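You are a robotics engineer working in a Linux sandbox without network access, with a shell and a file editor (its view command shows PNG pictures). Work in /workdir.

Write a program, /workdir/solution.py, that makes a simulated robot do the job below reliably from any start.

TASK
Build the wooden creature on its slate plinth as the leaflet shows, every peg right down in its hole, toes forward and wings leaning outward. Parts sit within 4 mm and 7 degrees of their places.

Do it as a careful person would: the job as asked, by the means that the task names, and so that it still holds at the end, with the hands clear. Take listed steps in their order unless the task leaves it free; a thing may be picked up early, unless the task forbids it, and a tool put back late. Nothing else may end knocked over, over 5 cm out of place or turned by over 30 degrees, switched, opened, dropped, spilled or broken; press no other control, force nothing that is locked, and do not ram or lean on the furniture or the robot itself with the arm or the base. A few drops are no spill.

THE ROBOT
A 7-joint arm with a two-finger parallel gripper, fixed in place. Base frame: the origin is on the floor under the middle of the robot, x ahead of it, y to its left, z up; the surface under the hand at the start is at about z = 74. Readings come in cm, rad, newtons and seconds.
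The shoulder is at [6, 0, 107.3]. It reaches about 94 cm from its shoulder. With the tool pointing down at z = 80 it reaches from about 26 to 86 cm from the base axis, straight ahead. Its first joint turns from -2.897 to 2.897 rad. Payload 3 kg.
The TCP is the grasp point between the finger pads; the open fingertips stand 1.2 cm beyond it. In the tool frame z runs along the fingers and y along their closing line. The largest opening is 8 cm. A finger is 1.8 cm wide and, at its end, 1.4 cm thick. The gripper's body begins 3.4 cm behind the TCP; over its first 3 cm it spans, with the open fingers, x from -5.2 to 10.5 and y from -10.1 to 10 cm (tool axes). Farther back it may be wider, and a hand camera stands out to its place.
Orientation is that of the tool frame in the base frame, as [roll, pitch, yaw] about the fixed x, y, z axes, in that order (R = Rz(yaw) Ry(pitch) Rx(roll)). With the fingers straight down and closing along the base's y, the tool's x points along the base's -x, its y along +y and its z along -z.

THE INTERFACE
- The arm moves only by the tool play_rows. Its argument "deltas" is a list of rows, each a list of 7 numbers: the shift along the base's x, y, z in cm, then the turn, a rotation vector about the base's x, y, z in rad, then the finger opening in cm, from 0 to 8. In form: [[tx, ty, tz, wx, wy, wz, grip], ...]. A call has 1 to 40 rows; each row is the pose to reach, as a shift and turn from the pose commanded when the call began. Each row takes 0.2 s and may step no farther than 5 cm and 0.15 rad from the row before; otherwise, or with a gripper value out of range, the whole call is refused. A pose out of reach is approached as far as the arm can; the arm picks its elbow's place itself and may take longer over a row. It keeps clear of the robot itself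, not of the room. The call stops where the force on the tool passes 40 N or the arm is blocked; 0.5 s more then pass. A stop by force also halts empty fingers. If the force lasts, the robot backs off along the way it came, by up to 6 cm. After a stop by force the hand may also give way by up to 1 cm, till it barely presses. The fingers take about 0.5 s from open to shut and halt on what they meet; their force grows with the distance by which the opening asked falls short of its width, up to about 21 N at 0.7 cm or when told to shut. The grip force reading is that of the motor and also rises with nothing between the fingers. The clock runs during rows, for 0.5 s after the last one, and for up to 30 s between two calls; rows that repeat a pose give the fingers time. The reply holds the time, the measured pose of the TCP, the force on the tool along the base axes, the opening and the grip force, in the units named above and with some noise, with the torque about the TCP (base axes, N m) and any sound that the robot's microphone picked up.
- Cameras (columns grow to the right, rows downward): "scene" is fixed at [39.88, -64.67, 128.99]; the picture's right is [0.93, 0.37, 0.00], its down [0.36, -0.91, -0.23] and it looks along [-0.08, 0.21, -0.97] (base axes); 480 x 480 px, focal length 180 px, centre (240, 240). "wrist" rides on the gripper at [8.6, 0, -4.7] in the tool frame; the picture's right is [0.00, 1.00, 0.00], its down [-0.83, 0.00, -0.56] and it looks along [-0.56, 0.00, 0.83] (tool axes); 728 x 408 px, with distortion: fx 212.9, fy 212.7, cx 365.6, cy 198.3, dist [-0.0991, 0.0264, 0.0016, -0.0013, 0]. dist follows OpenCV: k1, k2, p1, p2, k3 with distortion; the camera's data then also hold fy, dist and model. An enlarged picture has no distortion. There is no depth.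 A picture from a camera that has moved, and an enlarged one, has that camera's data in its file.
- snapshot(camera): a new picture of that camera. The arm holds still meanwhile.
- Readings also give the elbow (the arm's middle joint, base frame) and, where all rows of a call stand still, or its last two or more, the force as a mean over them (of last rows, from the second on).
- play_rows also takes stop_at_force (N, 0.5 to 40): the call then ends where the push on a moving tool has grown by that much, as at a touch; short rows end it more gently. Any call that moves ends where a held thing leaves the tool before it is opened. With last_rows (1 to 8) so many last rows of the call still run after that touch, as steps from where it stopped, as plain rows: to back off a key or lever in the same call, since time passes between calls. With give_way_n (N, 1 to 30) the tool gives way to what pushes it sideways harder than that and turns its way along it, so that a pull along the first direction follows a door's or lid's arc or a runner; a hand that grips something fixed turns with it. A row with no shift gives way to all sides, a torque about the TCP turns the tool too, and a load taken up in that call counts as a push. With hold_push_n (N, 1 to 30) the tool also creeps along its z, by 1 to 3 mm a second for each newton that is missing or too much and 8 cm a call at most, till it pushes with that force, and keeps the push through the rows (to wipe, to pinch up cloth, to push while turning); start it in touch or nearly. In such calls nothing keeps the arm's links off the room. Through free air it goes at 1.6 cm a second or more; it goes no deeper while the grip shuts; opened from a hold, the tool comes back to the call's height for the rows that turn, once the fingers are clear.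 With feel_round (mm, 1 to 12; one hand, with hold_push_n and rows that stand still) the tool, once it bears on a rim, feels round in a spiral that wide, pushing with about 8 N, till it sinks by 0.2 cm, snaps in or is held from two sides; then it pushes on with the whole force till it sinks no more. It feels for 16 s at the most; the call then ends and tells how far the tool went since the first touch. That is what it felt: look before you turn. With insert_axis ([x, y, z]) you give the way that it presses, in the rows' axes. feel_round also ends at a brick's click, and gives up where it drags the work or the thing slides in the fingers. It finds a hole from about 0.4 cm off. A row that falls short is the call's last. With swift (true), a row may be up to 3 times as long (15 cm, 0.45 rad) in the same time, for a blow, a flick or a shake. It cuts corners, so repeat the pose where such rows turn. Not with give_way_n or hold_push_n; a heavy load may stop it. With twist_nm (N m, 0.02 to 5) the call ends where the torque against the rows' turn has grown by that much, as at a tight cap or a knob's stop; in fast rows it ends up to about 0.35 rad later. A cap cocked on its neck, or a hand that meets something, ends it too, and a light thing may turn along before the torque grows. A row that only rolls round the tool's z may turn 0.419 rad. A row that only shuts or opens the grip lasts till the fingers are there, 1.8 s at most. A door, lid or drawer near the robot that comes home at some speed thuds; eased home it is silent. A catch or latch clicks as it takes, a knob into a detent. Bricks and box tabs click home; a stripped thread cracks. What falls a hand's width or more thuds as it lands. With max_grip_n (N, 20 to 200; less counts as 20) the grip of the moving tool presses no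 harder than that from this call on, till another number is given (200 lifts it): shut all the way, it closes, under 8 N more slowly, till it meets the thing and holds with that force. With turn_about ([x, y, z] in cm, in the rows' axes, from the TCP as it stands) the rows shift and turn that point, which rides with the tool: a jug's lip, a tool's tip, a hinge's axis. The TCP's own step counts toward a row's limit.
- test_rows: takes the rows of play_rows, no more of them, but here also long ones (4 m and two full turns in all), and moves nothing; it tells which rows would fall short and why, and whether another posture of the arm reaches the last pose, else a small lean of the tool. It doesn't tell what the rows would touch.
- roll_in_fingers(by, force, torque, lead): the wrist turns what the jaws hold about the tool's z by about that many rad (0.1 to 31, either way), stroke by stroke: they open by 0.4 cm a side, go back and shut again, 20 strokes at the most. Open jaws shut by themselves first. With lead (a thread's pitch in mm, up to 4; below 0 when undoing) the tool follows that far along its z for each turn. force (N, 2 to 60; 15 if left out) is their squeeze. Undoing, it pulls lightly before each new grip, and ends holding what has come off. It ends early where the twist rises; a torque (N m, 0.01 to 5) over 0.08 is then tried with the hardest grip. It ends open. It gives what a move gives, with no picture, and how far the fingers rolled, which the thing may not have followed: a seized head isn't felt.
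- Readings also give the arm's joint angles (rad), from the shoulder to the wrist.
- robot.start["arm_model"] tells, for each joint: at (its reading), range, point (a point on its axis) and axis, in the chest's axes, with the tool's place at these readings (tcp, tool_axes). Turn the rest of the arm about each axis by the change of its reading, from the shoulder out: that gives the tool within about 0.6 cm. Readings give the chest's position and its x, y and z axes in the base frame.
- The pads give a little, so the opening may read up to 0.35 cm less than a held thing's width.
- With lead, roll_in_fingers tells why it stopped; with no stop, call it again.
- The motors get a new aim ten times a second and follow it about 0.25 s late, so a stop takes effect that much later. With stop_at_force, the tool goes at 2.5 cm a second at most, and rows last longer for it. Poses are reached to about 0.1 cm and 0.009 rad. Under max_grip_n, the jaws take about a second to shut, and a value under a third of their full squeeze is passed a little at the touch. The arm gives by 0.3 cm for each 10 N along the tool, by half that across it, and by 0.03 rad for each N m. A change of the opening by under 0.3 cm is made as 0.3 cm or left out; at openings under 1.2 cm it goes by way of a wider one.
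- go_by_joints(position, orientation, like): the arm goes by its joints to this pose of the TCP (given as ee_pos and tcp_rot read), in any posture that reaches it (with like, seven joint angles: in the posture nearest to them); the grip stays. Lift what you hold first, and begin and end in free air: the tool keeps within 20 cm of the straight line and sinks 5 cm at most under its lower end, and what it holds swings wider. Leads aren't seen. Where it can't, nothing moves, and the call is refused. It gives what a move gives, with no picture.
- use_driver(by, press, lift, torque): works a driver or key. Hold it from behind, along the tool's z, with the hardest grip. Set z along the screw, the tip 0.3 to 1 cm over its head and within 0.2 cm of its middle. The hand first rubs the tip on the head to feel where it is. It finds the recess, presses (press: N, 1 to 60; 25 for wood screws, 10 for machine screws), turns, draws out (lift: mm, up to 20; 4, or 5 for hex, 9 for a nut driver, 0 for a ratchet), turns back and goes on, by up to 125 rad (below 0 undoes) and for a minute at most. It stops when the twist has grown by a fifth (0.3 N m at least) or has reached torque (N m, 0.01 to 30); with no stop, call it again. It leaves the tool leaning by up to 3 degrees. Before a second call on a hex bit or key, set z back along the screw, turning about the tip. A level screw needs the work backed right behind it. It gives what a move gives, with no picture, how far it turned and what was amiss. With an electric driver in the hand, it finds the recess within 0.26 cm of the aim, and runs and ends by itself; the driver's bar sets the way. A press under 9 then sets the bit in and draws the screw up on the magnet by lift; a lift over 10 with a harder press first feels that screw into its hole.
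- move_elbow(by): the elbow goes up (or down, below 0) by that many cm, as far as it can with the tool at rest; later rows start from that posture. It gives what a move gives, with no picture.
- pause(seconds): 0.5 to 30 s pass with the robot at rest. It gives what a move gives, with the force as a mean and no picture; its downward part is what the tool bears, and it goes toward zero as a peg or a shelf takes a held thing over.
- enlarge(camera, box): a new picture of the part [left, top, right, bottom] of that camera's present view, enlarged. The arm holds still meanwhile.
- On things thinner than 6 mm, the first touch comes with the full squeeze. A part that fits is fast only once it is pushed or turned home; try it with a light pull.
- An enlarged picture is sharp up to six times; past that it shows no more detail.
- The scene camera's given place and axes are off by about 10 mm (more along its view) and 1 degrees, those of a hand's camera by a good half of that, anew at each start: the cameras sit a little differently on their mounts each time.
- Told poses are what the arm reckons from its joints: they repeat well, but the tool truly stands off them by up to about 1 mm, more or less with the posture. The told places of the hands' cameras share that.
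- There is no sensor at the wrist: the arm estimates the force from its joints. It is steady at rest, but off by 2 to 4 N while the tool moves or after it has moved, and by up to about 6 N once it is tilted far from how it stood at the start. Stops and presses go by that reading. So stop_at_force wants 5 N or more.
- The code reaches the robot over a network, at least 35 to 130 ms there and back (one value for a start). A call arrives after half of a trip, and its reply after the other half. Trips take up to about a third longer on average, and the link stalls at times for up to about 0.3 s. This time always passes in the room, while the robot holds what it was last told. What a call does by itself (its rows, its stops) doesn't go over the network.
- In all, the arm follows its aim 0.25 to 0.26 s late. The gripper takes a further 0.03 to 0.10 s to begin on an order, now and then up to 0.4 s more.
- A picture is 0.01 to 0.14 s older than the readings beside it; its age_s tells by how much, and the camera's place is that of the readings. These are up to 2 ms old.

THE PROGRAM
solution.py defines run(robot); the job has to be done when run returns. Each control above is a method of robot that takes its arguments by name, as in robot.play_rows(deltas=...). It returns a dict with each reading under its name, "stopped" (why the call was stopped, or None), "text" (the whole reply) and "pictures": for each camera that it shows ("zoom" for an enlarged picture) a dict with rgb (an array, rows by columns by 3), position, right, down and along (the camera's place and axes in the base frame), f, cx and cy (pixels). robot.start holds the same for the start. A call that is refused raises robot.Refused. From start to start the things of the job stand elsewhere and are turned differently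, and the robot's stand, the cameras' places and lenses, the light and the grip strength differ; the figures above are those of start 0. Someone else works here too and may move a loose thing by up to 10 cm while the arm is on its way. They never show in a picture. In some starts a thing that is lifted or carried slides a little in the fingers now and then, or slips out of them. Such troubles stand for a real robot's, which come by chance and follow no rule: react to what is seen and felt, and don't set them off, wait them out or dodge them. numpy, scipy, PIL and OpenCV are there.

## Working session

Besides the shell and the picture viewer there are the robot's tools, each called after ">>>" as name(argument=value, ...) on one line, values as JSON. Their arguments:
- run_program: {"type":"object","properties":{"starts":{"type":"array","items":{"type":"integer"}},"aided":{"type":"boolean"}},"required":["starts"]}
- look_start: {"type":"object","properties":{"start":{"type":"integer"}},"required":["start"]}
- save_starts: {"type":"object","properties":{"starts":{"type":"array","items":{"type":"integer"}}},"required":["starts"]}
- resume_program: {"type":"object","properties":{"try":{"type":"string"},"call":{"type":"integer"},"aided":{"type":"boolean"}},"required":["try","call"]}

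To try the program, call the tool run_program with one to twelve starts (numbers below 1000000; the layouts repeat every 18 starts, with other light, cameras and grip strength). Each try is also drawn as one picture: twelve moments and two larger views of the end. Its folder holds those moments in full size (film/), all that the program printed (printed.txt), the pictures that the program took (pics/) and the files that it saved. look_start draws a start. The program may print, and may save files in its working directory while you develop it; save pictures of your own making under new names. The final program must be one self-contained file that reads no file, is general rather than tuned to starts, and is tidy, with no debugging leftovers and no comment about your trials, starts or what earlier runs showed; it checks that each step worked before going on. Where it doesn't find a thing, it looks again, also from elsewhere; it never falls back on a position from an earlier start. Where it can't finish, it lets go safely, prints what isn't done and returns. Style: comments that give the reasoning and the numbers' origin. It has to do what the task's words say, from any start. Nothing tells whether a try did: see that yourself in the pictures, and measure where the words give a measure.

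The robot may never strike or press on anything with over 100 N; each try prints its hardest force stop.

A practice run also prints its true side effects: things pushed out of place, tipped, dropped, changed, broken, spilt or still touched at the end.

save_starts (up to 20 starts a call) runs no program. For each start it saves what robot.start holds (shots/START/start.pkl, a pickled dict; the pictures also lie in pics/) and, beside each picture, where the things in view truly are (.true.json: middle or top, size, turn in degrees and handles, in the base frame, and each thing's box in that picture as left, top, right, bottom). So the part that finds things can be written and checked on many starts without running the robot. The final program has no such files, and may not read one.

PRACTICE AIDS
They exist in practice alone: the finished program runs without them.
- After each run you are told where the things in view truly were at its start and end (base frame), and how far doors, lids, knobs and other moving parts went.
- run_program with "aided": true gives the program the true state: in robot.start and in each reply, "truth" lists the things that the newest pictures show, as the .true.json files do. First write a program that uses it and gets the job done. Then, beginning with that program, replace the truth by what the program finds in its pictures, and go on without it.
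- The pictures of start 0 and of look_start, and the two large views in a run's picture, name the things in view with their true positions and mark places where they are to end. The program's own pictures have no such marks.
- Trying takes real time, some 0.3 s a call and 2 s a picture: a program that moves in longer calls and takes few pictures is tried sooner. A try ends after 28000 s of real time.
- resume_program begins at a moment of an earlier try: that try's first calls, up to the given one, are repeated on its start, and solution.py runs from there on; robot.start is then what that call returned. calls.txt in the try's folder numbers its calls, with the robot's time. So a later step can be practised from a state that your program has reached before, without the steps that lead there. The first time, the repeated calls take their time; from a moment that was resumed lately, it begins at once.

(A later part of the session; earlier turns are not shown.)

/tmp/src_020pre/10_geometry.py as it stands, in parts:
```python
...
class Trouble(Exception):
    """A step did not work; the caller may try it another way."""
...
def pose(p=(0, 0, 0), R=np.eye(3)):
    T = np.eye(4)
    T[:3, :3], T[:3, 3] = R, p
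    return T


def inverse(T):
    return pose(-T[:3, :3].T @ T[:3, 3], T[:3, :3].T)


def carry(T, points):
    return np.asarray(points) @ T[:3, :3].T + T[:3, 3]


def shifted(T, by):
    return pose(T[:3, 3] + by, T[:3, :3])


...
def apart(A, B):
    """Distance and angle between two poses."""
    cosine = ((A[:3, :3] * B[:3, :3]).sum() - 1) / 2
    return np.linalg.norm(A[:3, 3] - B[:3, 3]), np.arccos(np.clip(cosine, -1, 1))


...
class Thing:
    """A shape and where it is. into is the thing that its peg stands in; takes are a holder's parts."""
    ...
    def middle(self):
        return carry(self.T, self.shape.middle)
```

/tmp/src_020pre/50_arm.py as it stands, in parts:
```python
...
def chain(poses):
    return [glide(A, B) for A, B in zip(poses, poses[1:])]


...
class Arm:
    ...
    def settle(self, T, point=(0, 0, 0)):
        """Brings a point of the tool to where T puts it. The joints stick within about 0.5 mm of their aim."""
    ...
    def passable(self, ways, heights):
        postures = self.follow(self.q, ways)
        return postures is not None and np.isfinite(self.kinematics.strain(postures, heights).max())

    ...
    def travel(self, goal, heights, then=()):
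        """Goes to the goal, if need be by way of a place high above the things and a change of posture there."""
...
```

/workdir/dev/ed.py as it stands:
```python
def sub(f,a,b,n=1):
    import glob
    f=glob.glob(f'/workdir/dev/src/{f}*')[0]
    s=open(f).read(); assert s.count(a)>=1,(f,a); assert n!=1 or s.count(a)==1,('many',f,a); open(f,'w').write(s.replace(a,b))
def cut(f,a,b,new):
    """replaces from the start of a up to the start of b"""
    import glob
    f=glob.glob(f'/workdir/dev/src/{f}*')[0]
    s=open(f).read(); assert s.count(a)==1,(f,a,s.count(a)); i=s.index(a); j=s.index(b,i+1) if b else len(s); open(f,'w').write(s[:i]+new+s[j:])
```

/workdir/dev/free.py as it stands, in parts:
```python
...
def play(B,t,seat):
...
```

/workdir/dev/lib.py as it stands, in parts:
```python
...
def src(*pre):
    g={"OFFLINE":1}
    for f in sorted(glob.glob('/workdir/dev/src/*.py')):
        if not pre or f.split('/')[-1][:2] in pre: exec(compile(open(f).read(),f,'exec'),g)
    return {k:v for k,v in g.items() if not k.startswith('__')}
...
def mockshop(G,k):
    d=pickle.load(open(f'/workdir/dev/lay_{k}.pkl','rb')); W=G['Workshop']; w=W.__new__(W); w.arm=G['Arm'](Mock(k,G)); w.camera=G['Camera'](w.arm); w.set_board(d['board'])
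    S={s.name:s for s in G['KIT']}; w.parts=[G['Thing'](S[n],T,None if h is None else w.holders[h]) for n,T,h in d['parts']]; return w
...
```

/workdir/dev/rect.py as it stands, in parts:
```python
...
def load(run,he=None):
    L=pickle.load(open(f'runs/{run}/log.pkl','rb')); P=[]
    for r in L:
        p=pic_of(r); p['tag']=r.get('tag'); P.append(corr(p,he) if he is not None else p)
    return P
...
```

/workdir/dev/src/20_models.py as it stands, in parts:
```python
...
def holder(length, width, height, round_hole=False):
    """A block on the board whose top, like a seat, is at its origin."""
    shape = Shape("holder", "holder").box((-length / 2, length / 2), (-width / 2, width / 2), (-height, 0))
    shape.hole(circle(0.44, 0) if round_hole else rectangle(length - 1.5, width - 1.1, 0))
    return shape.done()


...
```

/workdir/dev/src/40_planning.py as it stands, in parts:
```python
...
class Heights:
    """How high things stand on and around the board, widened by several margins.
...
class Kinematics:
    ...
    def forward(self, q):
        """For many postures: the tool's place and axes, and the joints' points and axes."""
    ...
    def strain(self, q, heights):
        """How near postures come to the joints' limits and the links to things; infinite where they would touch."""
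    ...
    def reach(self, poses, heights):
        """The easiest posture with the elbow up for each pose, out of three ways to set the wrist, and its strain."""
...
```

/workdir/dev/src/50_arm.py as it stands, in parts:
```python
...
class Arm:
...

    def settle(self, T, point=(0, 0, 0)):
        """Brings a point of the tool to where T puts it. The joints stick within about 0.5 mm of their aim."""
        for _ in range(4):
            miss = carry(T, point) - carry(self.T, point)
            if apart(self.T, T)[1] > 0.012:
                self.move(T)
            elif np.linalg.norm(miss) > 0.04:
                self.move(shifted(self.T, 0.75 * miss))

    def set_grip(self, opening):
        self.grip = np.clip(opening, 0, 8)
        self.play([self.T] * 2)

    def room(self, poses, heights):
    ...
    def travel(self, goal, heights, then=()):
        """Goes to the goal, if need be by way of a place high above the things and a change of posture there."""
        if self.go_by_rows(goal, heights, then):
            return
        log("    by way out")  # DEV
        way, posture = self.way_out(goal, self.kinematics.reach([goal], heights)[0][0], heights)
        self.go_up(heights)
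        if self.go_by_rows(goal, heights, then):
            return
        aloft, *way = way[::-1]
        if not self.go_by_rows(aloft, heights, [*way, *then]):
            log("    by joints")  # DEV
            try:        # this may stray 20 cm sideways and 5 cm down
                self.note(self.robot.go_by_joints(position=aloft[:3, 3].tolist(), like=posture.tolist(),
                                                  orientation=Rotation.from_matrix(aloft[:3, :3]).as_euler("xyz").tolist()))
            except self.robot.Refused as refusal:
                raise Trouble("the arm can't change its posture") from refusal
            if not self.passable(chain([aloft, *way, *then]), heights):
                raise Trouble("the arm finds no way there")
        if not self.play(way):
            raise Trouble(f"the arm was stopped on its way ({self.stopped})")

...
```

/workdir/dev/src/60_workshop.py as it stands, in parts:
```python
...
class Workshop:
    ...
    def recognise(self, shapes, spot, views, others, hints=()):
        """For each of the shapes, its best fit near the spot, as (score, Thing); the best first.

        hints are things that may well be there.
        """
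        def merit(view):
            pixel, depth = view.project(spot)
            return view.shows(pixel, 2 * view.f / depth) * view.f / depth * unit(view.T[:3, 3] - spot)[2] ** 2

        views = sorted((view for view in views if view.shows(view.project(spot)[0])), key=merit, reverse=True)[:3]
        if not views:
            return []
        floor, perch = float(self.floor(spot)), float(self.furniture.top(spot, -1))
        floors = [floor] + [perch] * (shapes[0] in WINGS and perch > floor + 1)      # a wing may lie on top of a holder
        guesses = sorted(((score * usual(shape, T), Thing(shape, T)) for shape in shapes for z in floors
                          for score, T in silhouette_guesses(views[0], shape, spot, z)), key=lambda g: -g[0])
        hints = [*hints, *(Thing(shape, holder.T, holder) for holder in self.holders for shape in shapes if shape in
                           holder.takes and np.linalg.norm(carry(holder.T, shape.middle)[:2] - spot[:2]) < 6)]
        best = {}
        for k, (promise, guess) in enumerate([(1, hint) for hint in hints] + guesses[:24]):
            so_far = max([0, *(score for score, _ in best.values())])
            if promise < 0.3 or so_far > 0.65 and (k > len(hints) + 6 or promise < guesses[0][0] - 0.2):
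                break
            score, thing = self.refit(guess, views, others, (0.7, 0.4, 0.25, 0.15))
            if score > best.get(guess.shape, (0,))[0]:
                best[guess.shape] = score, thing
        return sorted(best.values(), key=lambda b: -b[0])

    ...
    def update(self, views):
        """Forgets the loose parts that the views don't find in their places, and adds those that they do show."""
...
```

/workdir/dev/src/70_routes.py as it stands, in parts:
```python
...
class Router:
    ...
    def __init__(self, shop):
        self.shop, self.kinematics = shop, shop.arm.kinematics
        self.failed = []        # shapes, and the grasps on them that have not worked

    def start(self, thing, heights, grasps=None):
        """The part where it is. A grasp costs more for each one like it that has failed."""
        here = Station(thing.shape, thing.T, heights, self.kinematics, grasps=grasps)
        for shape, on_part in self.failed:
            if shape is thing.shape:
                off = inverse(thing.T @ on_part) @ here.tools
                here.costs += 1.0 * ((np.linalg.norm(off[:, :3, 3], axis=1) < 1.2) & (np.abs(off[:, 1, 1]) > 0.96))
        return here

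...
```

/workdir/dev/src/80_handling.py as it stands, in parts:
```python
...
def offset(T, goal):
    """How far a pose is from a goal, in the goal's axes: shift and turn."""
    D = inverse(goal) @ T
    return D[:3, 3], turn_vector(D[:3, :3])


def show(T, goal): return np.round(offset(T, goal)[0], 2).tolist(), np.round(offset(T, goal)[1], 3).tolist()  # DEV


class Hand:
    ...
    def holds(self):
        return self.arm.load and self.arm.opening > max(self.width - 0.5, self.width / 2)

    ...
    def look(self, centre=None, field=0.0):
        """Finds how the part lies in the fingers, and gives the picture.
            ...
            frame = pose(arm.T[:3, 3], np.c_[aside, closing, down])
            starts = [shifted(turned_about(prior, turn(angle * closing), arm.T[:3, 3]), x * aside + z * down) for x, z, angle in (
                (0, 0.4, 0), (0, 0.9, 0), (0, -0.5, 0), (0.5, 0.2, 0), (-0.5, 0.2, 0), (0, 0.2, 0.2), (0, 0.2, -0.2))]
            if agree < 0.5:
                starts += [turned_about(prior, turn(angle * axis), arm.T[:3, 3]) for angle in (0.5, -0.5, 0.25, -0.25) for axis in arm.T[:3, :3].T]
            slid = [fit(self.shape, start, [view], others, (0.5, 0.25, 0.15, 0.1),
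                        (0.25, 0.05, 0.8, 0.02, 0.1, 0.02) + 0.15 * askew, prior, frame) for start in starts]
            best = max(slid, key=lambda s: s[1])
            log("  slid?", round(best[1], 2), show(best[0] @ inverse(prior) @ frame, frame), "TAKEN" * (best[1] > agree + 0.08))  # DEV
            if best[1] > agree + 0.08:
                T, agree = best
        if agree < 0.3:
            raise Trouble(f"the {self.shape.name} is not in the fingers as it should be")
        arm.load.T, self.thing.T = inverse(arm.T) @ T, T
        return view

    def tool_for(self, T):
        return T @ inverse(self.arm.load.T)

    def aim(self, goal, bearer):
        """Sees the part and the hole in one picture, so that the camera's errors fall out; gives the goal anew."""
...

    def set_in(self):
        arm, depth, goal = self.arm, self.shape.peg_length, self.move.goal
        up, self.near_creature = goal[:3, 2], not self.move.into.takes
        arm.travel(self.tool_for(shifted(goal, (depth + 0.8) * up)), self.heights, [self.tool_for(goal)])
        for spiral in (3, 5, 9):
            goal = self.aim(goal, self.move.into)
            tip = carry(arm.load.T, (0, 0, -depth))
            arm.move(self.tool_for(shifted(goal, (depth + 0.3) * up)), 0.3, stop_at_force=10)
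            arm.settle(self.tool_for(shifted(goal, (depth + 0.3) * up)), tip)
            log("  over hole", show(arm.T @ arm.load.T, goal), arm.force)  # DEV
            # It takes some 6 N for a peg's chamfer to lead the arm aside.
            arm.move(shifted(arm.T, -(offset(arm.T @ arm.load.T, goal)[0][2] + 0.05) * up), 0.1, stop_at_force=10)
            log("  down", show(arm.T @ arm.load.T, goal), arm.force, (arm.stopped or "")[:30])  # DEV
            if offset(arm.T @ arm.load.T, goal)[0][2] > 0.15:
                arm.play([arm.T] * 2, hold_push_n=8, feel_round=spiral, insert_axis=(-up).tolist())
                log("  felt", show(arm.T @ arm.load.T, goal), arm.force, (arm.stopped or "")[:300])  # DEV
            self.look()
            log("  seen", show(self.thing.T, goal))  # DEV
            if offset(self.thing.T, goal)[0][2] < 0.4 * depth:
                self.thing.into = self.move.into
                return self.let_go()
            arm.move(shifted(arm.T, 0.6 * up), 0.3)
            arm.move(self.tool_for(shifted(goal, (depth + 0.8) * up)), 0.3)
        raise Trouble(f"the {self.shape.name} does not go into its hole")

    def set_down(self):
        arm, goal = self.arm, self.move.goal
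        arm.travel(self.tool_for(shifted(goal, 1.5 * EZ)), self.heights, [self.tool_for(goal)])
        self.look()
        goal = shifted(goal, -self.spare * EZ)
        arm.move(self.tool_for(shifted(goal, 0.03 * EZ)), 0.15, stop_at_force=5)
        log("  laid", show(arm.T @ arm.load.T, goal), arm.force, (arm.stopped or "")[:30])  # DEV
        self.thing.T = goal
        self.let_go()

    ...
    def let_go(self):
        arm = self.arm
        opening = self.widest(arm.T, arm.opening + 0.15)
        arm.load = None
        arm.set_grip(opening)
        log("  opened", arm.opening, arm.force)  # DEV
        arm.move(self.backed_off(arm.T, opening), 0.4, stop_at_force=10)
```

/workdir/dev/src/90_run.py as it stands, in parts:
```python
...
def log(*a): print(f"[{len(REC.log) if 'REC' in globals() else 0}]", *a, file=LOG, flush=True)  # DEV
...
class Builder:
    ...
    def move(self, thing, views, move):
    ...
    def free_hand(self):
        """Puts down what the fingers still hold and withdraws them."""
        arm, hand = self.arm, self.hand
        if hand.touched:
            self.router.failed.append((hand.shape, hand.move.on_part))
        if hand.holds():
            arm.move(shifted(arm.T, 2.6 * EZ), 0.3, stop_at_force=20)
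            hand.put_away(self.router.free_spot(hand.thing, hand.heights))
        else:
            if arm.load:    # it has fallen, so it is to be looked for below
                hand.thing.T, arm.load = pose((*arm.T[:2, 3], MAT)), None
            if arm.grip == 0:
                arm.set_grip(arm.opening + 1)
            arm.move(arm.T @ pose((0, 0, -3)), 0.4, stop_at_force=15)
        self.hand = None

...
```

```bash
cd /workdir/dev && cat free.py lib.py ed.py rt2.py rg.py recorder.py build.sh lg.sh
```

```text
# free.py [name...]: route of each part lying free in each rest pose, at its turn
from lib import *
import time
G=src(); G0=G['Builder'].build.__globals__; globals().update(G); G0['log']=lambda *a: None
def staged(k,shape):
    w=mockshop(G,k); B=Builder(w)
    while True:
        seat=B.open_seats()[0][0]
        if seat[0] is shape or seat[0] in WINGS and shape in WINGS: break
        t=next(p for p in w.parts if p.shape is seat[0] and not p.seat); _,t.T,t.into=B.goal(seat); t.seat=seat
    seat=next(s for s in B.open_seats()[0] if s[0] is shape)
    return w,B,seat,next(p for p in w.parts if p.shape is shape and not p.seat)
def lay(w,t,down,xy,yaw):
    R=turn(yaw*EZ)@turn_onto(down,-EZ); T=pose(np.r_[xy,0]-R@t.shape.centre_of_mass,R); X=carry(T,t.shape.corners); t.T,t.into=shifted(T,(w.floor(X)-X[:,2]).max()*EZ),None
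def play(B,t,seat):
    out=[]
    def fake(thing,views,move):
        out.append(('' if thing is t else thing.shape.name+' ')+move.dev)
        if not np.isfinite(move.cost): raise Trouble('NONE')
        thing.T,thing.into=move.goal if move.firm else shifted(move.goal,-spare(thing.shape,move.into)*EZ),move.into
    def seat_it(thing,seat): thing.seat=seat
    B.move=fake; B.inspect=lambda t:None; B.check_seat=seat_it
    try: B.install(t,seat)
    except Trouble: pass
    return bool(t.seat),out
if __name__=='__main__':
  for shape in dict.fromkeys(KIT):
    if len(sys.argv)>1 and not any(a in shape.name for a in sys.argv[1:]): continue
    for down in shape.rests:
        w,B,seat,t=staged(3,shape); lay(w,t,down,(42,-12),0.7); t0=time.time(); ok,out=play(B,t,seat)
        print(shape.name,down.round(1),'' if ok else 'FAILED',' | '.join(out),'%.0fs'%(time.time()-t0),flush=True)
import sys,glob,pickle
sys.path.insert(0,'/workdir/dev')
def src(*pre):
    g={"OFFLINE":1}
    for f in sorted(glob.glob('/workdir/dev/src/*.py')):
        if not pre or f.split('/')[-1][:2] in pre: exec(compile(open(f).read(),f,'exec'),g)
    return {k:v for k,v in g.items() if not k.startswith('__')}
import numpy as np, cv2
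np.set_printoptions(suppress=True,linewidth=200,precision=3)
from rect import tile
def pics(run):
    L=pickle.load(open(f'/workdir/runs/{run}/log.pkl','rb')); P=[]
    for r in L:
        p=list(r['pictures'].values())[0]; p['tag']=r.get('tag'); p['q']=r.get('q'); P.append(p)
    return P
def overlay(G,view,items,reach=.1,sc=1.5,crop=True,pad=25):
    im=np.clip(cv2.resize(view.rgb,None,fx=sc,fy=sc)*1.3,0,255).astype('u1')[...,::-1].copy(); U=[]
    for shape,T in items:
        k,at,found,n,w=G['match_edges'](view,shape,T,reach); u=view.project(G['carry'](T,at))[0]; U.append(u)
        for a,b,ww in zip(u,found,w):
            ok=ww>.3 and np.linalg.norm(a-b)*view.project(T[:3,3])[1]/view.f<.06
            cv2.circle(im,tuple(((a+.5)*sc*16-8).astype(int)),20,(0,255,0) if ok else (0,0,255),-1,cv2.LINE_AA,4)
    U=np.vstack(U)
    if crop and len(U):
        a=np.maximum((U.min(0)*sc-pad).astype(int),0); b=(U.max(0)*sc+pad).astype(int); im=im[a[1]:b[1],a[0]:b[0]]
    return im
def sheet(ims,h=300,W=1700,out='/workdir/dev/t.png'):
    rows=[[]];w=0
    for i in ims:
        s=min(h/i.shape[0],2*h/i.shape[1]); i=cv2.resize(i,None,fx=s,fy=s,interpolation=cv2.INTER_AREA); c=np.zeros((h+1,i.shape[1]+2,3),'u1'); c[:i.shape[0],:i.shape[1]]=i[:h+1]
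        if w+c.shape[1]>W: rows.append([]); w=0
        rows[-1].append(c); w+=c.shape[1]
    cv2.imwrite(out,tile([np.hstack(r) for r in rows],1))
class Refused(Exception): pass
class Done(BaseException): pass
def unpack(rep):
    rep=dict(rep); rep['pictures']={k:dict(p,rgb=cv2.imdecode(p['rgb'],1)) for k,p in rep['pictures'].items()}; return rep
def rundir(n): a,b=str(n).split(':'); return glob.glob(f'/workdir/runs/{int(a):03d}_start{b}')[0]
class Replay:
    Refused=Refused
    def __init__(s,n,stop=None):
        s.log=pickle.load(open(rundir(n)+'/rec.pkl','rb')); s.start=unpack(s.log[0][2]); s.k=0; s.stop=stop
    def __getattr__(s,n):
        def f(**kw):
            s.k+=1
            if s.k>=len(s.log) or (s.stop and s.k>s.stop): raise Done()
            m,kw0,rep=s.log[s.k]
            if m!=n: print('DIVERGED at',s.k,n,m); raise Done()
            if isinstance(rep,str): raise Refused(rep)
            return unpack(rep)
        return f
class Mock:
    """perfect kinematics, pictures are the start's"""
    Refused=Refused
    def __init__(s,n,G):
        s.start=pickle.load(open(f'/workdir/shots/{n}/start.pkl','rb')); s.G=G; s.k=G['Kinematics'](s.start); s.r=dict(s.start); s.calls=0
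        s.T=G['pose'](s.r['ee_pos'],G['Rotation'].from_euler('xyz',s.r['tcp_rot']).as_matrix()); s.q=np.array([s.r['joint angles']])
    def rep(s):
        s.calls+=1; return dict(s.r,ee_pos=s.T[:3,3].tolist(),tcp_rot=s.G['Rotation'].from_matrix(s.T[:3,:3]).as_euler('xyz').tolist(),**{'joint angles':s.q[0].tolist()})
    def go(s,deltas):
        G=s.G; q=s.q; ok=True
        for d in deltas:
            T=G['pose'](s.T[:3,3]+d[:3],G['turn'](d[3:6])@s.T[:3,:3]); q,st=s.k.solve(T[None],q,10); ok&=bool(st[0])
        return T,q,ok
    def play_rows(s,deltas,**kw):
        assert 0<len(deltas)<=40
        P=[np.eye(4)]+[s.G['pose'](d[:3],s.G['turn'](d[3:6])) for d in deltas]
        for a,b in zip(P,P[1:]): d,w=s.G['apart'](a,b); assert d<=5 and w<=.15,(d,w)
        s.T,s.q,ok=s.go(deltas); s.r['opening']=deltas[-1][6]; return s.rep()
    def test_rows(s,deltas): s.calls+=1; return dict(text='ok' if s.go(deltas)[2] else 'would fall short')
    def go_by_joints(s,position,orientation,like):
        G=s.G; s.T=G['pose'](position,G['Rotation'].from_euler('xyz',orientation).as_matrix()); s.q=np.array([like]); print('by joints'); return s.rep()
    def move_elbow(s,by): s.q=s.k.solve(s.T[None],s.q,20,True)[0]; return s.rep()
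    def enlarge(s,camera,box): s.calls+=1; return dict(pictures=dict(zoom=s.start['pictures']['wrist']))

def truth(n):
    L=pickle.load(open('/workdir/dev/layouts.pkl','rb'))[int(str(n).split(':')[-1])%18]; return list(L.values())
def draw(G,view,things,sc=1,col=(255,255,255),im=None):
    if im is None: im=np.clip(cv2.resize(view.rgb,None,fx=sc,fy=sc)*1.3,0,255).astype('u1')[...,::-1].copy()
    for t in things:
        k,at,_=G['visible_edges'](view,t.shape,t.T); u=view.project(G['carry'](t.T,at))[0]
        for a in u: cv2.circle(im,tuple(((a+.5)*sc*16-8).astype(int)),9,col,-1,cv2.LINE_AA,4)
    return im
def report(G,shop,n):
    T=truth(n)
    for p in shop.parts:
        d,t=min(((np.linalg.norm(p.middle-t['centre']),t) for t in T),key=lambda x:x[0]); tilt=np.degrees(np.arccos(p.T[2,2]))
        bad=d>.35 or p.shape.name not in t['name'] or abs(tilt-t['tilt'])>5
        if bad or getattr(p,'score',1)<.6: print('  ',p.shape.name,p.middle.round(1),'score',round(getattr(p,'score',0),2),'|',t['name'],round(d,2),'tilt',round(tilt),t['tilt'],'BAD' if bad else '')
    print(n,'lacking',[s.name for s in shop.lacking(shop.parts)])
def mockshop(G,k):
    d=pickle.load(open(f'/workdir/dev/lay_{k}.pkl','rb')); W=G['Workshop']; w=W.__new__(W); w.arm=G['Arm'](Mock(k,G)); w.camera=G['Camera'](w.arm); w.set_board(d['board'])
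    S={s.name:s for s in G['KIT']}; w.parts=[G['Thing'](S[n],T,None if h is None else w.holders[h]) for n,T,h in d['parts']]; return w
def at_call(G,n,call):
    """Builder with the last snapshot before the call and the arm as at the call"""
    d=rundir(n); L=pickle.load(open(d+'/rec.pkl','rb')); S=pickle.load(open(d+'/states.pkl','rb')); c=max(k for k in S if k<call); s=S[c]
    R=Replay.__new__(Replay); R.log=L; R.start=unpack(L[0][2]); R.k=call; R.stop=None
    W=G['Workshop']; w=W.__new__(W); w.arm=G['Arm'](R); w.camera=G['Camera'](w.arm); w.set_board(s['board']); w.plinth.T=s['plinth']
    w.camera.mount,w.camera.grey,w.camera.told=s['mount'],s['grey'],s['told']; N={x.name:x for x in G['KIT']}; seats=[x for st in G['STEPS'] for x in st]
    w.parts=[G['Thing'](N[p[0]],p[1]) for p in s['parts']]; T=w.things(); b=G['Builder'](w)
    for t,p in zip(w.parts,s['parts']):
        t.into,t.seat=None if p[2] is None else T[p[2]],None if p[3] is None else seats[p[3]]
        if p[4]: b.checked.add(t)
    nm,kw,r=next(x for x in L[call::-1] if not isinstance(x[2],str) and x[2].get('ee_pos') is not None and x[0]!='test_rows')
    w.arm.note(r); w.arm.grip=kw['deltas'][-1][6] if 'deltas' in kw else r['opening']
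    return b
def sub(f,a,b,n=1):
    import glob
    f=glob.glob(f'/workdir/dev/src/{f}*')[0]
    s=open(f).read(); assert s.count(a)>=1,(f,a); assert n!=1 or s.count(a)==1,('many',f,a); open(f,'w').write(s.replace(a,b))
def cut(f,a,b,new):
    """replaces from the start of a up to the start of b"""
    import glob
    f=glob.glob(f'/workdir/dev/src/{f}*')[0]
    s=open(f).read(); assert s.count(a)==1,(f,a,s.count(a)); i=s.index(a); j=s.index(b,i+1) if b else len(s); open(f,'w').write(s[:i]+new+s[j:])
# rt2.py K...: plays the planning through offline, with perfect moves
from lib import *
import time
G=src(); G0=G['Builder'].build.__globals__; globals().update(G); G0['log']=lambda *a: print(' ',k,*a) if 'in the way' in a[0] else None
for k in sys.argv[1:]:
    w=mockshop(G,int(k)); B=Builder(w); R=B.router; t0=time.time(); out=[]
    def fake(thing,views,move):
        out.append((thing.shape.name,move))
        if not np.isfinite(move.cost): raise Trouble('NONE')
        thing.T,thing.into=move.goal if move.firm else shifted(move.goal,-spare(thing.shape,move.into)*EZ),move.into
    def seat_it(thing,seat): thing.seat=seat
    B.move=fake; B.inspect=lambda t:None; B.check_seat=seat_it; n=0
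    while B.open_seats():
        thing,seat=B.next_job(); out.clear()
        try:
            if seat: B.install(thing,seat)
            else: B.checked.add(thing); B.make_way(thing)
        except Trouble: pass
        n+=len(out)
        if out and (len(out)>1 or out[0][1].cost>6.5 or not seat): print(k,'' if seat else 'EARLY',thing.shape.name,' | '.join(('' if nm==thing.shape.name else nm+' ')+m.dev for nm,m in out),flush=True)
        if seat and not thing.seat: print(k,'FAILED',thing.shape.name); thing.T,thing.seat,thing.into=B.goal(seat)[1],seat,None
    print(k,'moves',n,'time',round(time.time()-t0),flush=True)
# rg.py "K:name"...: best rough grasp of each such part when its turn comes
from lib import *
import time
G=src(); globals().update(G)
for a in sys.argv[1:]:
    k,name=a.split(':'); w=mockshop(G,int(k)); B=Builder(w); R=B.router; parts=list(w.parts)
    for t in parts:
        if not t.shape.name.endswith(name): continue
        w.parts=[p for p in parts if KIT.index(p.shape)>=KIT.index(t.shape)]
        t0=time.time(); H=w.heights(without=t); here=R.rough_start(t,H); t1=time.time()-t0
        f=R.start(t,H); fc=f.costs+f.grasps.costs
        if here is None: print(k,t.shape.name,'none'); continue
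        c=here.costs+here.grasps.costs; j=c.argmin(); T=here.tools[j]
        print(k,t.shape.name,'r%.0f'%np.linalg.norm(t.middle[:2]-(6,0)),'firm %.1f'%fc.min(),'| n',len(c),np.isfinite(c).sum(),'best %.1f g%.1f w%.1f tilt %.0f roll %.2f'%(c[j],here.grasps.costs[j],here.grasps.widths[j],np.degrees(np.arccos(-T[2,2].clip(-1,1))),T[2,1]),here.grasps.poses[j][:3,3].round(1),'%.1fs'%t1,flush=True)


# DEV ONLY
import pickle, time, traceback, base64, zlib
_run = run
STATE = None
_SEATS = [s for st in STEPS for s in st]
def dump_state(b):
    w = b.shop; T = w.things()
    return dict(board=w.board, plinth=w.plinth.T, mount=w.camera.mount, grey=w.camera.grey, told=w.camera.told, grip=float(w.arm.grip),
                parts=[(p.shape.name, p.T, T.index(p.into) if p.into in T else None, _SEATS.index(p.seat) if p.seat else None, p in b.checked) for p in w.parts])
def load_state(robot, d):
    w = Workshop(robot); w.calibrated = True; w.set_board(d['board']); w.plinth.T = d['plinth']
    w.camera.mount, w.camera.grey, w.camera.told, w.arm.grip = d['mount'], d['grey'], d['told'], d['grip']; S = {s.name: s for s in KIT}
    w.parts = [Thing(S[p[0]], p[1]) for p in d['parts']]; T = w.things(); b = Builder(w)
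    for t, p in zip(w.parts, d['parts']):
        t.into, t.seat = None if p[2] is None else T[p[2]], None if p[3] is None else _SEATS[p[3]]
        if p[4]: b.checked.add(t)
    return b
class _Rec:
    def __init__(s, r):
        s._r, s.start, s.Refused, s.states = r, r.start, r.Refused, {}
        if STATE:
            s.start = dict(STATE['start'], **STATE['last']); s.start['pictures'] = {k: dict(p, rgb=np.zeros((408, 728, 3), 'u1')) for k, p in STATE['start']['pictures'].items()}
        s.log = [('start', {}, _Rec.pack(s.start))] + [('skip', {}, '')] * (STATE['call'] if STATE else 0)
    def snapshot(s, b): s.states[len(s.log) - 1] = dump_state(b)
    @staticmethod
    def pack(rep):
        rep = dict(rep); rep['pictures'] = {k: dict(p, rgb=cv2.imencode('.png', p['rgb'], [16, 1])[1]) for k, p in (rep.get('pictures') or {}).items()}; return rep
    def __getattr__(s, n):
        def f(**kw):
            try: rep = getattr(s._r, n)(**kw)
            except s.Refused as e: s.log.append((n, kw, str(e))); log('    REFUSED', n, str(e)[:150]); raise
            s.log.append((n, kw, s.pack(rep)))
            for line in rep['text'].split('\n'):
                if 'leant' in line or 'sound' in line or 'heard' in line: log('    !!', line[:150])
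            return rep
        return f
def run(robot):
    r = _Rec(robot); globals()['REC'] = r; t0 = time.time(); c0 = time.process_time()
    try:
        if STATE:
            b = load_state(r, STATE['state']); globals().get('resumed', Builder.build)(b); print('left', [s[0].name for st in b.open_seats() for s in st])
        else: _run(r)
    except Exception: traceback.print_exc(file=sys.stdout, limit=-4); traceback.print_exc(file=LOG)
    finally:
        pickle.dump(r.log, open('rec.pkl', 'wb')); pickle.dump(r.states, open('states.pkl', 'wb')); print('wall', round(time.time() - t0), 'cpu', round(time.process_time() - c0))
_take = Hand.take
GRASPS = []
def _logged_take(self, views):
    try: return _take(self, views)
    finally: pickle.dump(GRASPS, open('grasps.pkl', 'wb'))
Hand.take = _logged_take
#!/bin/bash
# build.sh [final|extra.py]
cd /workdir
if [ "$1" = final ]; then cat dev/src/*.py | grep -v '# DEV$' | cat -s | python -c "
import sys,re; s=sys.stdin.read(); s=re.sub(r'\n+(?=(class |def |# -----|@))(?<!\n\n\n)',lambda m:'\n\n\n' if len(m.group(0))>1 else m.group(0),s); s=re.sub(r'(# -{20,} .*)\n+',r'\1\n\n',s); sys.stdout.write(s)" > solution.py
else cat dev/src/*.py dev/recorder.py > solution.py; [ -n "$1" ] && cat "$1" >> solution.py; fi
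python -c "import ast;ast.parse(open('solution.py').read())" && wc -l solution.py
#!/bin/bash
# short log of a run: lg.sh RUN [START]
for d in /workdir/runs/$(printf %03d $1)_start${2:-*}; do echo "== $d"; python - $d/log.txt <<'P'
import sys,re,ast
seat=[]
for l in open(sys.argv[1]):
    l=l.rstrip(); m=re.search(r'SEAT (.*?) (\d) ([\d.]+) (\(.*\))',l)
    if m:
        s,w=ast.literal_eval(m[4])
        if float(m[3])<.65 or max(map(abs,s))>.15 or max(map(abs,w[:2]))>.05 or m[2]!='3': print(l[:140])
        else: seat.append(m[1])
    elif re.search(r'TROUBLE|slid\?|felt|!!|REFUSED|forgets|Error|File|lacking \[.+\]',l): print(l[:170])
    elif re.search(r'inspect .* \d \[',l):
        v=[float(x) for x in re.findall(r', ([\d.]+)\)',l)]
        if not v or v[0]<.65 or len(v)>1 and v[0]-v[1]<.1 or ' 3 [' not in l: print(l[:140])
    elif re.search(r'(before grasp|bearer|in hand) 0\.[0-5]',l): print(l[:140])
print('ok:',len(seat),'moves',sum('MOVE' in l for l in open(sys.argv[1])),'joints',sum('by joints' in l for l in open(sys.argv[1])))
P
done
```

```bash
cd /workdir/dev && cat > /tmp/e.py <<'E'
from ed import *
cut('50','    def settle(self, T, point=(0, 0, 0)):','    def set_grip', '''    def settle(self, T, point=(0, 0, 0)):
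        """Brings a point of the tool to where T puts it. The joints stick within about 0.5 mm of their aim."""
        force = self.force
        for _ in range(4):
            miss = carry(T, point) - carry(self.T, point)
            if np.linalg.norm(self.force - force) > 5:      # something is in the way
                return
            if apart(self.T, T)[1] > 0.012:
                self.move(T)
            elif np.linalg.norm(miss) > 0.04:
                self.move(shifted(self.T, 0.75 * miss))

''')
sub('50','''            if not self.passable(chain([aloft, *way, *then]), heights):
                raise Trouble("the arm finds no way there")''','''            if self.stopped or not self.passable(chain([aloft, *way, *then]), heights):
                raise Trouble(f"the arm did not get there ({self.stopped or 'no way on'})")''')
cut('80','    def set_in(self):','    def set_down', '''    def set_in(self):
        arm, depth, goal = self.arm, self.shape.peg_length - self.spare, self.move.goal
        up, self.near_creature = goal[:3, 2], not self.move.into.takes

        def height():
            return offset(arm.T @ arm.load.T, goal)[0][2]

        arm.travel(self.tool_for(shifted(goal, (depth + 0.8) * up)), self.heights, [self.tool_for(goal)])
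        for spiral in (3, 5, 5, 9):
            goal = self.aim(goal, self.move.into)
            over = self.tool_for(shifted(goal, (depth + 0.3) * up))
            if arm.move(over, 0.3, stop_at_force=10):
                arm.settle(over, carry(arm.load.T, (0, 0, -self.shape.peg_length)))
                log("  over hole", show(arm.T @ arm.load.T, goal), arm.force)  # DEV
                # It takes some 6 N for a peg's chamfer to lead the arm aside.
                arm.move(shifted(arm.T, -(height() + 0.05) * up), 0.1, stop_at_force=10)
            log("  down", show(arm.T @ arm.load.T, goal), arm.force, (arm.stopped or "")[:30])  # DEV
            if not self.holds():
                raise Trouble(f"the {self.shape.name} slipped out of the fingers")
            if 0.15 < height() < depth + 0.2:       # any higher, and it is not the peg's tip that has touched
                arm.play([arm.T] * 2, hold_push_n=8, feel_round=spiral, insert_axis=(-up).tolist())
                log("  felt", show(arm.T @ arm.load.T, goal), arm.force, (arm.stopped or "")[:300])  # DEV
            self.look()
            log("  seen", show(self.thing.T, goal))  # DEV
            shift = offset(self.thing.T, goal)[0]
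            if shift[2] < 0.4 * depth and np.linalg.norm(shift[:2]) < 0.5:
                self.thing.T, self.thing.into = shifted(self.thing.T, -self.spare * up), self.move.into
                return self.let_go()
            arm.move(shifted(arm.T, max(0.6, depth + 0.8 - height()) * up), 0.3)
            arm.move(self.tool_for(shifted(goal, (depth + 0.8) * up)), 0.3, stop_at_force=10)
        raise Trouble(f"the {self.shape.name} does not go into its hole")

''')
sub('70','''        for shape, on_part in self.failed:
            if shape is thing.shape:
                off = inverse(thing.T @ on_part) @ here.tools
                here.costs += 1.0 * ((np.linalg.norm(off[:, :3, 3], axis=1) < 1.2) & (np.abs(off[:, 1, 1]) > 0.96))
        return here''','''        for shape, on_part, touched in self.failed:
            if shape is thing.shape:
                off = inverse(thing.T @ on_part) @ here.tools
                same_pinch = (np.linalg.norm(off[:, :3, 3], axis=1) < 1.2) & (np.abs(off[:, 1, 1]) > 0.96)
                same_attitude = (off[:, 1, 1] > 0.96) & (off[:, 2, 2] > 0.96)
                here.costs += 0.7 * touched * same_pinch + 0.7 * same_attitude
        return here''')
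sub('70','# shapes, and the grasps on them that have not worked','# shapes, the grasps on them that have not worked, and whether the fingers got there')
sub('90','''        if hand.touched:
            self.router.failed.append((hand.shape, hand.move.on_part))
''','''        self.router.failed.append((hand.shape, hand.move.on_part, hand.touched))
''')
sub('80','''            if best[1] > agree + 0.08:
''','''            if best[1] > agree + (0.08 if best[1] > 0.86 else 0.16):
''')
sub('80','''"TAKEN" * (best[1] > agree + 0.08))''','''"TAKEN" * (best[1] > agree + (0.08 if best[1] > 0.86 else 0.16)))''')
sub('60','''        hints = [*hints, *(Thing(shape, holder.T, holder) for holder in self.holders for shape in shapes if shape in
                           holder.takes and np.linalg.norm(carry(holder.T, shape.middle)[:2] - spot[:2]) < 6)]
''','''        hints = [*hints, *(Thing(shape, holder.T, holder) for holder in self.holders for shape in shapes if shape in
                           holder.takes and np.linalg.norm(carry(holder.T, shape.middle)[:2] - spot[:2]) < 6)]
''')
E
python /tmp/e.py
cat > ikt.py <<'E'
from lib import *
import time
G=src(); globals().update(G)
w=mockshop(G,3); K=w.arm.kinematics; rng=np.random.default_rng(0)
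H=Heights(w.board,[])
q=np.c_[rng.uniform(-.8,.8,40000),rng.uniform(.6,1.6,40000),rng.normal(0,.15,40000),rng.uniform(.55,1.0,40000),rng.uniform(-1.2,1.2,40000),rng.uniform(K.low[5]+.2,K.high[5]-.2,40000),rng.uniform(-2.5,2.5,40000)]
p,R,_,_=K.forward(q); s=K.strain(q,H)
ok=(p[:,2]>74.5)&(p[:,2]<80)&(-R[:,2,2]>.5)&np.isfinite(s)&(np.abs(R[:,2,1])<.55)
P=np.array([pose(a,b) for a,b in zip(p[ok],R[ok])]); print(len(P))
t=time.time(); q2,s2=K.reach(P,H); print(time.time()-t)
for lo in (.55,.65,.75,.85):
    m=(q[ok,3]>=lo)&(q[ok,3]<lo+.1); print(lo,m.sum(),np.isfinite(s2[m]).mean(),np.median((s2-s[ok])[m]))
E
OMP_NUM_THREADS=1 python ikt.py
```

```text
1143
0.25773048400878906
0.55 247 0.8866396761133604 -0.10231901335382165
0.65 251 0.9043824701195219 -0.04396718946859979
0.75 287 0.8989547038327527 -0.022035288240421558
0.85 246 0.9146341463414634 -0.008903293503234877Traceback (most recent call last):
  File "/tmp/e.py", line 1, in <module>
    from ed import *
ModuleNotFoundError: No module named 'ed'
```

```bash
cd /workdir/dev && PYTHONPATH=. python /tmp/e.py && cat >> ikt.py <<'E'
bad=~np.isfinite(s2); print(K.low,K.high); print(q[ok][bad][:12]); print(q2[bad][:12])
E
OMP_NUM_THREADS=1 python ikt.py
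```

```text
1143
0.2795121669769287
0.55 247 0.8866396761133604 -0.10231901335382165
0.65 251 0.9043824701195219 -0.04396718946859979
0.75 287 0.8989547038327527 -0.022035288240421558
0.85 246 0.9146341463414634 -0.008903293503234877
[-2.862 -1.728 -2.862  0.45  -2.862 -0.576 -3.648] [2.862 1.728 2.862 3.037 2.862 3.124 2.077]
[[-0.189  1.367  0.007  0.654  0.295  1.369  2.12 ]
 [-0.612  1.43   0.065  0.837 -0.209  0.167  2.307]
 [-0.281  1.443 -0.072  0.565  0.657  1.271  2.5  ]
 [-0.781  1.332 -0.19   0.802  1.036  1.022  2.249]
 [-0.727  1.387 -0.112  0.651 -0.829  1.202  2.369]
 [-0.578  1.375  0.033  0.669 -0.134  1.949  2.241]
 [ 0.452  1.527 -0.098  0.766  0.58  -0.166  2.162]
 [ 0.119  1.267  0.017  0.951  1.055  0.286  2.029]
 [ 0.248  1.455  0.158  0.637  0.472  0.755  2.057]
 [ 0.56   1.281 -0.132  0.995  0.695  0.304  2.066]
 [ 0.281  1.456 -0.107  0.583  0.846  0.811  2.062]
 [-0.342  1.142 -0.022  0.985  0.381  1.032  2.05 ]]
[[-0.189  1.367  0.007  0.654  0.295  1.369  1.997]
 [-0.499  1.433 -0.108  0.836  0.227  0.168  1.997]
 [-0.422  1.446  0.338  0.603  0.226  1.209 -3.568]
 [-1.055  1.346  0.399  0.851  0.389  0.866 -3.568]
 [-0.591  1.415 -0.472  0.683 -0.45   1.127  1.997]
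 [-0.484  1.382 -0.203  0.67   0.07   1.946  1.997]
 [ 0.423  1.496 -0.244  0.851 -0.125 -0.197 -3.327]
 [-0.212  1.337  0.529  1.05   0.     0.125 -3.568]
 [ 0.055  1.531  0.671  0.657 -0.191  0.724 -3.568]
 [ 0.248  1.3    0.32   1.036 -0.256  0.239 -3.568]
 [ 0.002  1.512  0.666  0.649 -0.101  0.706 -3.568]
 [-0.35   1.142 -0.007  0.986  0.366  1.03   1.997]]
```

```bash
cd /workdir/dev && ./build.sh && export OMP_NUM_THREADS=1 && (timeout 560 python rt2.py 0 1 2 3 4 5 6 7 > /tmp/a.txt 2>&1 & timeout 560 python rt2.py 8 9 12 13 14 15 16 17 > /tmp/b.txt 2>&1; wait); cat /tmp/a.txt /tmp/b.txt | grep -v "wing [0-9.]* p[23] .* holder | [0-9.]* p[01] .* body$" | cut -c1-260
```

```text
2306 solution.py
0  front leg 9.0 p2 w1.0 g1.9 t14/75 c0.4/1.2 holder | 2.9 p1 w1.4 g0.3 t0/0 c0.1/0.1 plinth
0  front leg 8.1 p0 w2.4 g0.8 t2/0 c0.2/0.2 table | 4.4 p0 w2.4 g0.7 t45/45 c0.8/0.5 plinth
0  neck 8.2 p-1 w6.0 g1.1 t11/11 c0.4/0.1 table | 4.1 p0 w1.0 g0.6 t36/52 c0.4/0.6 body
0  left wing 14.1 p-1 w4.3 g1.3 t23/57 c0.8/2.6 holder | 5.4 p0 w0.6 g1.4 t34/34 c1.0/0.6 body
0  right wing 13.0 p-1 w1.9 g1.6 t15/12 c0.6/0.3 table | 8.1 p3 w4.2 g2.8 t61/45 c2.2/0.6 body
0  horn 6.7 p0 w1.5 g1.1 t13/90 c0.8/2.3 head
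0 moves 20 time 151
1  front leg 8.5 p0 w2.4 g0.9 t30/60 c1.3/1.0 holder | 2.9 p1 w1.4 g0.3 t0/0 c0.1/0.1 plinth
1  front leg 16.2 p-1 w0.9 g2.4 t30/58 c1.5/2.0 table | 7.8 p0 w2.4 g0.8 t30/60 c0.6/0.9 holder | 3.0 p0 w2.4 g0.4 t2/2 c0.1/0.1 plinth
1  neck 7.3 p0 w1.0 g0.4 t3/1 c0.2/0.1 table | 4.1 p0 w1.0 g0.6 t36/53 c0.4/0.6 body
1  right wing inf p0 w0.6 g1.4 t97/16 cinf/0.3 body
1 FAILED right wing
1  horn 18.3 p-1 w4.8 g1.3 t34/44 c2.1/0.6 table | 11.8 p-1 w1.5 g1.8 t23/67 c0.5/1.7 holder | 3.8 p0 w1.5 g0.9 t0/0 c0.2/0.2 head
1 moves 22 time 153
2  front leg 8.5 p-1 w6.9 g1.2 t0/2 c0.2/0.2 table | 4.4 p0 w2.4 g0.7 t37/53 c0.7/0.6 plinth
2  left wing 14.3 p-1 w4.7 g2.9 t11/63 c0.4/2.4 holder | 4.5 p0 w0.6 g1.4 t16/16 c0.4/0.3 body
2  right wing 11.5 p-1 w4.3 g2.1 t23/23 c0.5/0.3 table | 6.0 p3 w4.2 g1.7 t53/53 c0.8/0.9 body
2  horn 7.4 p0 w1.5 g1.1 t8/82 c2.0/1.8 head
2 moves 18 time 115
3 EARLY left wing 14.3 p-1 w5.6 g2.7 t11/65 c0.4/2.4 holder
3  front leg 11.3 p0 w2.4 g0.7 t7/7 c0.2/0.2 table | 7.6 p0 w2.4 g0.9 t30/60 c0.4/0.8 holder | 3.0 p0 w2.4 g0.4 t2/2 c0.1/0.1 plinth
3  neck 7.3 p0 w1.0 g0.4 t1/1 c0.2/0.1 table | 4.1 p0 w1.0 g0.6 t36/52 c0.4/0.6 body
3  right wing 9.7 p-1 w4.3 g1.0 t0/9 c0.2/0.1 table | 5.9 p3 w4.2 g1.7 t53/53 c0.8/0.8 body
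3  horn 6.6 p0 w1.5 g0.9 t4/90 c1.2/2.0 head
3  horn 11.8 p-1 w1.5 g1.3 t23/26 c0.6/0.3 table | 7.2 p0 w1.5 g1.1 t6/90 c0.2/3.3 head
3 moves 21 time 120
8 EARLY horn 12.7 p-1 w1.5 g2.2 t19/20 c1.6/0.7 table
8  front leg 11.3 p-1 w2.7 g1.8 t23/25 c0.5/0.3 table | 6.2 p0 w2.4 g0.9 t53/38 c1.5/1.3 plinth
8  front leg 8.8 p-1 w6.1 g1.0 t0/1 c0.2/0.1 table | 5.0 p0 w2.4 g0.6 t45/45 c0.8/1.1 plinth
8  right wing 12.6 p-1 w4.3 g1.0 t11/26 c0.1/0.3 table | 8.7 p3 w4.2 g2.8 t61/45 c2.0/1.3 body
8 moves 20 time 175
9 EARLY horn 9.7 p-1 w1.5 g0.9 t0/3 c0.2/0.2 table
9  front leg 9.1 p0 w2.4 g0.6 t0/0 c0.2/0.2 table | 5.5 p0 w2.4 g0.9 t53/38 c1.6/0.5 plinth
9  front leg 8.7 p-1 w6.9 g0.9 t0/1 c0.2/0.2 table | 4.9 p0 w2.4 g0.7 t45/45 c0.9/0.8 plinth
9  neck 8.0 p-1 w7.4 g1.1 t11/13 c0.2/0.1 table | 4.1 p0 w1.0 g0.6 t36/53 c0.4/0.6 body
9  right wing 9.8 p-1 w4.3 g1.0 t10/14 c0.3/0.2 table | 5.8 p3 w4.2 g1.7 t53/53 c0.8/0.8 body
9  horn 10.6 p-1 w4.8 g1.5 t0/6 c0.2/0.4 table | 6.0 p0 w1.5 g1.1 t10/82 c0.4/2.0 head
9 moves 22 time 158
12 EARLY head 14.3 p-1 w6.8 g1.0 t46/36 c0.8/0.5 table
12  front leg 8.8 p-1 w2.5 g1.3 t11/12 c0.2/0.2 table | 4.6 p0 w2.4 g0.7 t45/45 c0.8/0.6 plinth
12  front leg 8.1 p0 w2.4 g0.6 t1/0 c0.2/0.2 table | 4.6 p0 w2.4 g0.7 t45/45 c0.8/0.6 plinth
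12  neck 7.7 p3 w2.3 g0.9 t3/1 c0.1/0.1 table | 4.0 p0 w1.0 g0.6 t36/52 c0.4/0.6 body
12  right wing 11.4 p-1 w3.2 g2.3 t0/11 c0.4/0.1 table | 6.0 p3 w4.2 g1.7 t53/53 c0.8/0.9 body
12  head 9.5 p2 w6.8 g1.9 t60/30 c0.9/1.2 table | 3.0 p0 w3.8 g0.3 t0/0 c0.1/0.1 neck
12 moves 22 time 185
13 EARLY left wing 12.4 p3 w4.2 g2.3 t19/68 c0.6/1.7 holder
```

```bash
cd /workdir/dev && export OMP_NUM_THREADS=1 && pgrep -fa rt2.py; (nohup python rt2.py 4 5 6 7 13 14 15 16 17 > /tmp/a.txt 2>&1 &) ; cat top.py; python top.py "1:right wing"; python - <<'E'
from lib import *
G=src(); globals().update(G)
w=mockshop(G,1)
for t in w.parts: print(t.shape.name,t.middle.round(1),round(np.linalg.norm(t.middle[:2]-(6,0)),1),carry(inverse(w.board),t.middle).round(1),t.T[2,:3].round(2))
E
```

```text
# top.py "K:name"...: plan view round a part (x of the base to the top)
from lib import *
G=src(); globals().update(G); ims=[]
COL=dict(teal=(140,140,0),purple=(160,40,120),peg=(120,180,220),holder=(50,90,150),grey=(150,150,150),cream=(200,230,240),yellow=(0,220,240),red=(0,0,220),orange=(0,130,250),any=(90,90,90),pale=(200,230,240))
def plan_view(w,c,half=14,sc=16):
    im=np.full((2*half*sc,2*half*sc,3),(170,205,225),'u1'); P=[]
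    for t in [Thing(BOARD,w.board),Thing(SURROUNDINGS,w.board),*w.things()]:
        for p,col in t.shape.pieces: X=carry(t.T,p); P.append((X[:,2].max() if t.shape is not SURROUNDINGS else 0,X,col))
    px=lambda X:np.int32(np.c_[c[1]-X[:,1],c[0]-X[:,0]]*sc+half*sc)
    for z,X,col in sorted(P,key=lambda p:p[0]): cv2.fillConvexPoly(im,cv2.convexHull(px(X)),COL[col])
    d=c[:2]-(6,0); d=d/np.linalg.norm(d); a=px(np.array([np.r_[c[:2]-d*8,0],np.r_[c[:2]-d*12,0]])); cv2.arrowedLine(im,tuple(a[0]),tuple(a[1]),(0,0,0),2)
    return im,px
if __name__=='__main__':
  for a in sys.argv[1:]:
    k,name=a.split(':'); w=mockshop(G,int(k))
    for t in w.parts:
        if t.shape.name.endswith(name):
            r=np.linalg.norm(t.middle[:2]-(6,0))
            if name=='horn' and r<75: continue
            im,px=plan_view(w,t.middle,12,12); z=carry(t.T,t.shape.corners)[:,2]
            cv2.putText(im,f'{k} {t.shape.name[:5]} r{r:.0f} z{z.min():.1f}-{z.max():.1f}',(5,20),0,.55,(0,0,0),2); ims.append(im)
  sheet(ims,h=240)
neck [68.6 37.1 75.8] 72.8 [ 25.1 -10.1   1.2] [ 0.05 -1.   -0.02]
body [56.  -8.6 77.1] 50.7 [-20.7   2.5   2.5] [0. 0. 1.]
head [55.5 50.9 76. ] 71.0 [38.9  3.   1.5] [-0.17 -0.16  0.97]
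hind leg [79.8 -5.1 78. ] 74.0 [-17.2 -21.3   3.5] [0.01 0.   1.  ]
hind leg [65.8 18.2 78.1] 62.5 [ 6.2 -7.3  3.5] [ 0. -0.  1.]
front leg [70.   7.7 75.3] 64.4 [ -4.3 -11.5   0.7] [-0.01 -1.   -0.01]
tail [75.  -3.9 79.6] 69.1 [-15.9 -16.5   5. ] [-0.01 -0.01  1.  ]
front leg [82.3 42.  75.5] 87.1 [ 30.  -23.8   1. ] [ 0.97 -0.14  0.19]
left wing [ 70.  -16.   74.9] 66.0 [-28.  -11.5   0.3] [-0.   -0.97  0.24]
right wing [71.7 50.9 75. ] 83.1 [ 38.9 -13.2   0.4] [-0.06 -0.92 -0.39]
red crest [ 65.  -20.1  77.1] 62.3 [-32.1  -6.5   2.5] [-0.   -0.01  1.  ]
orange crest [ 56.  -20.6  76.6] 54.1 [-32.6   2.5   2. ] [ 0. -0.  1.]
ruff [56.  37.5 75.8] 62.6 [25.5  2.4  1.2] [-0.    0.01  1.  ]
horn [79.3 48.4 75.3] 87.9 [ 36.4 -20.9   0.8] [-0.31  0.95  0.03]
horn [45.2 26.7 74.7] 47.4 [14.7 13.3  0.2] [-0.23  0.97 -0.02]
```

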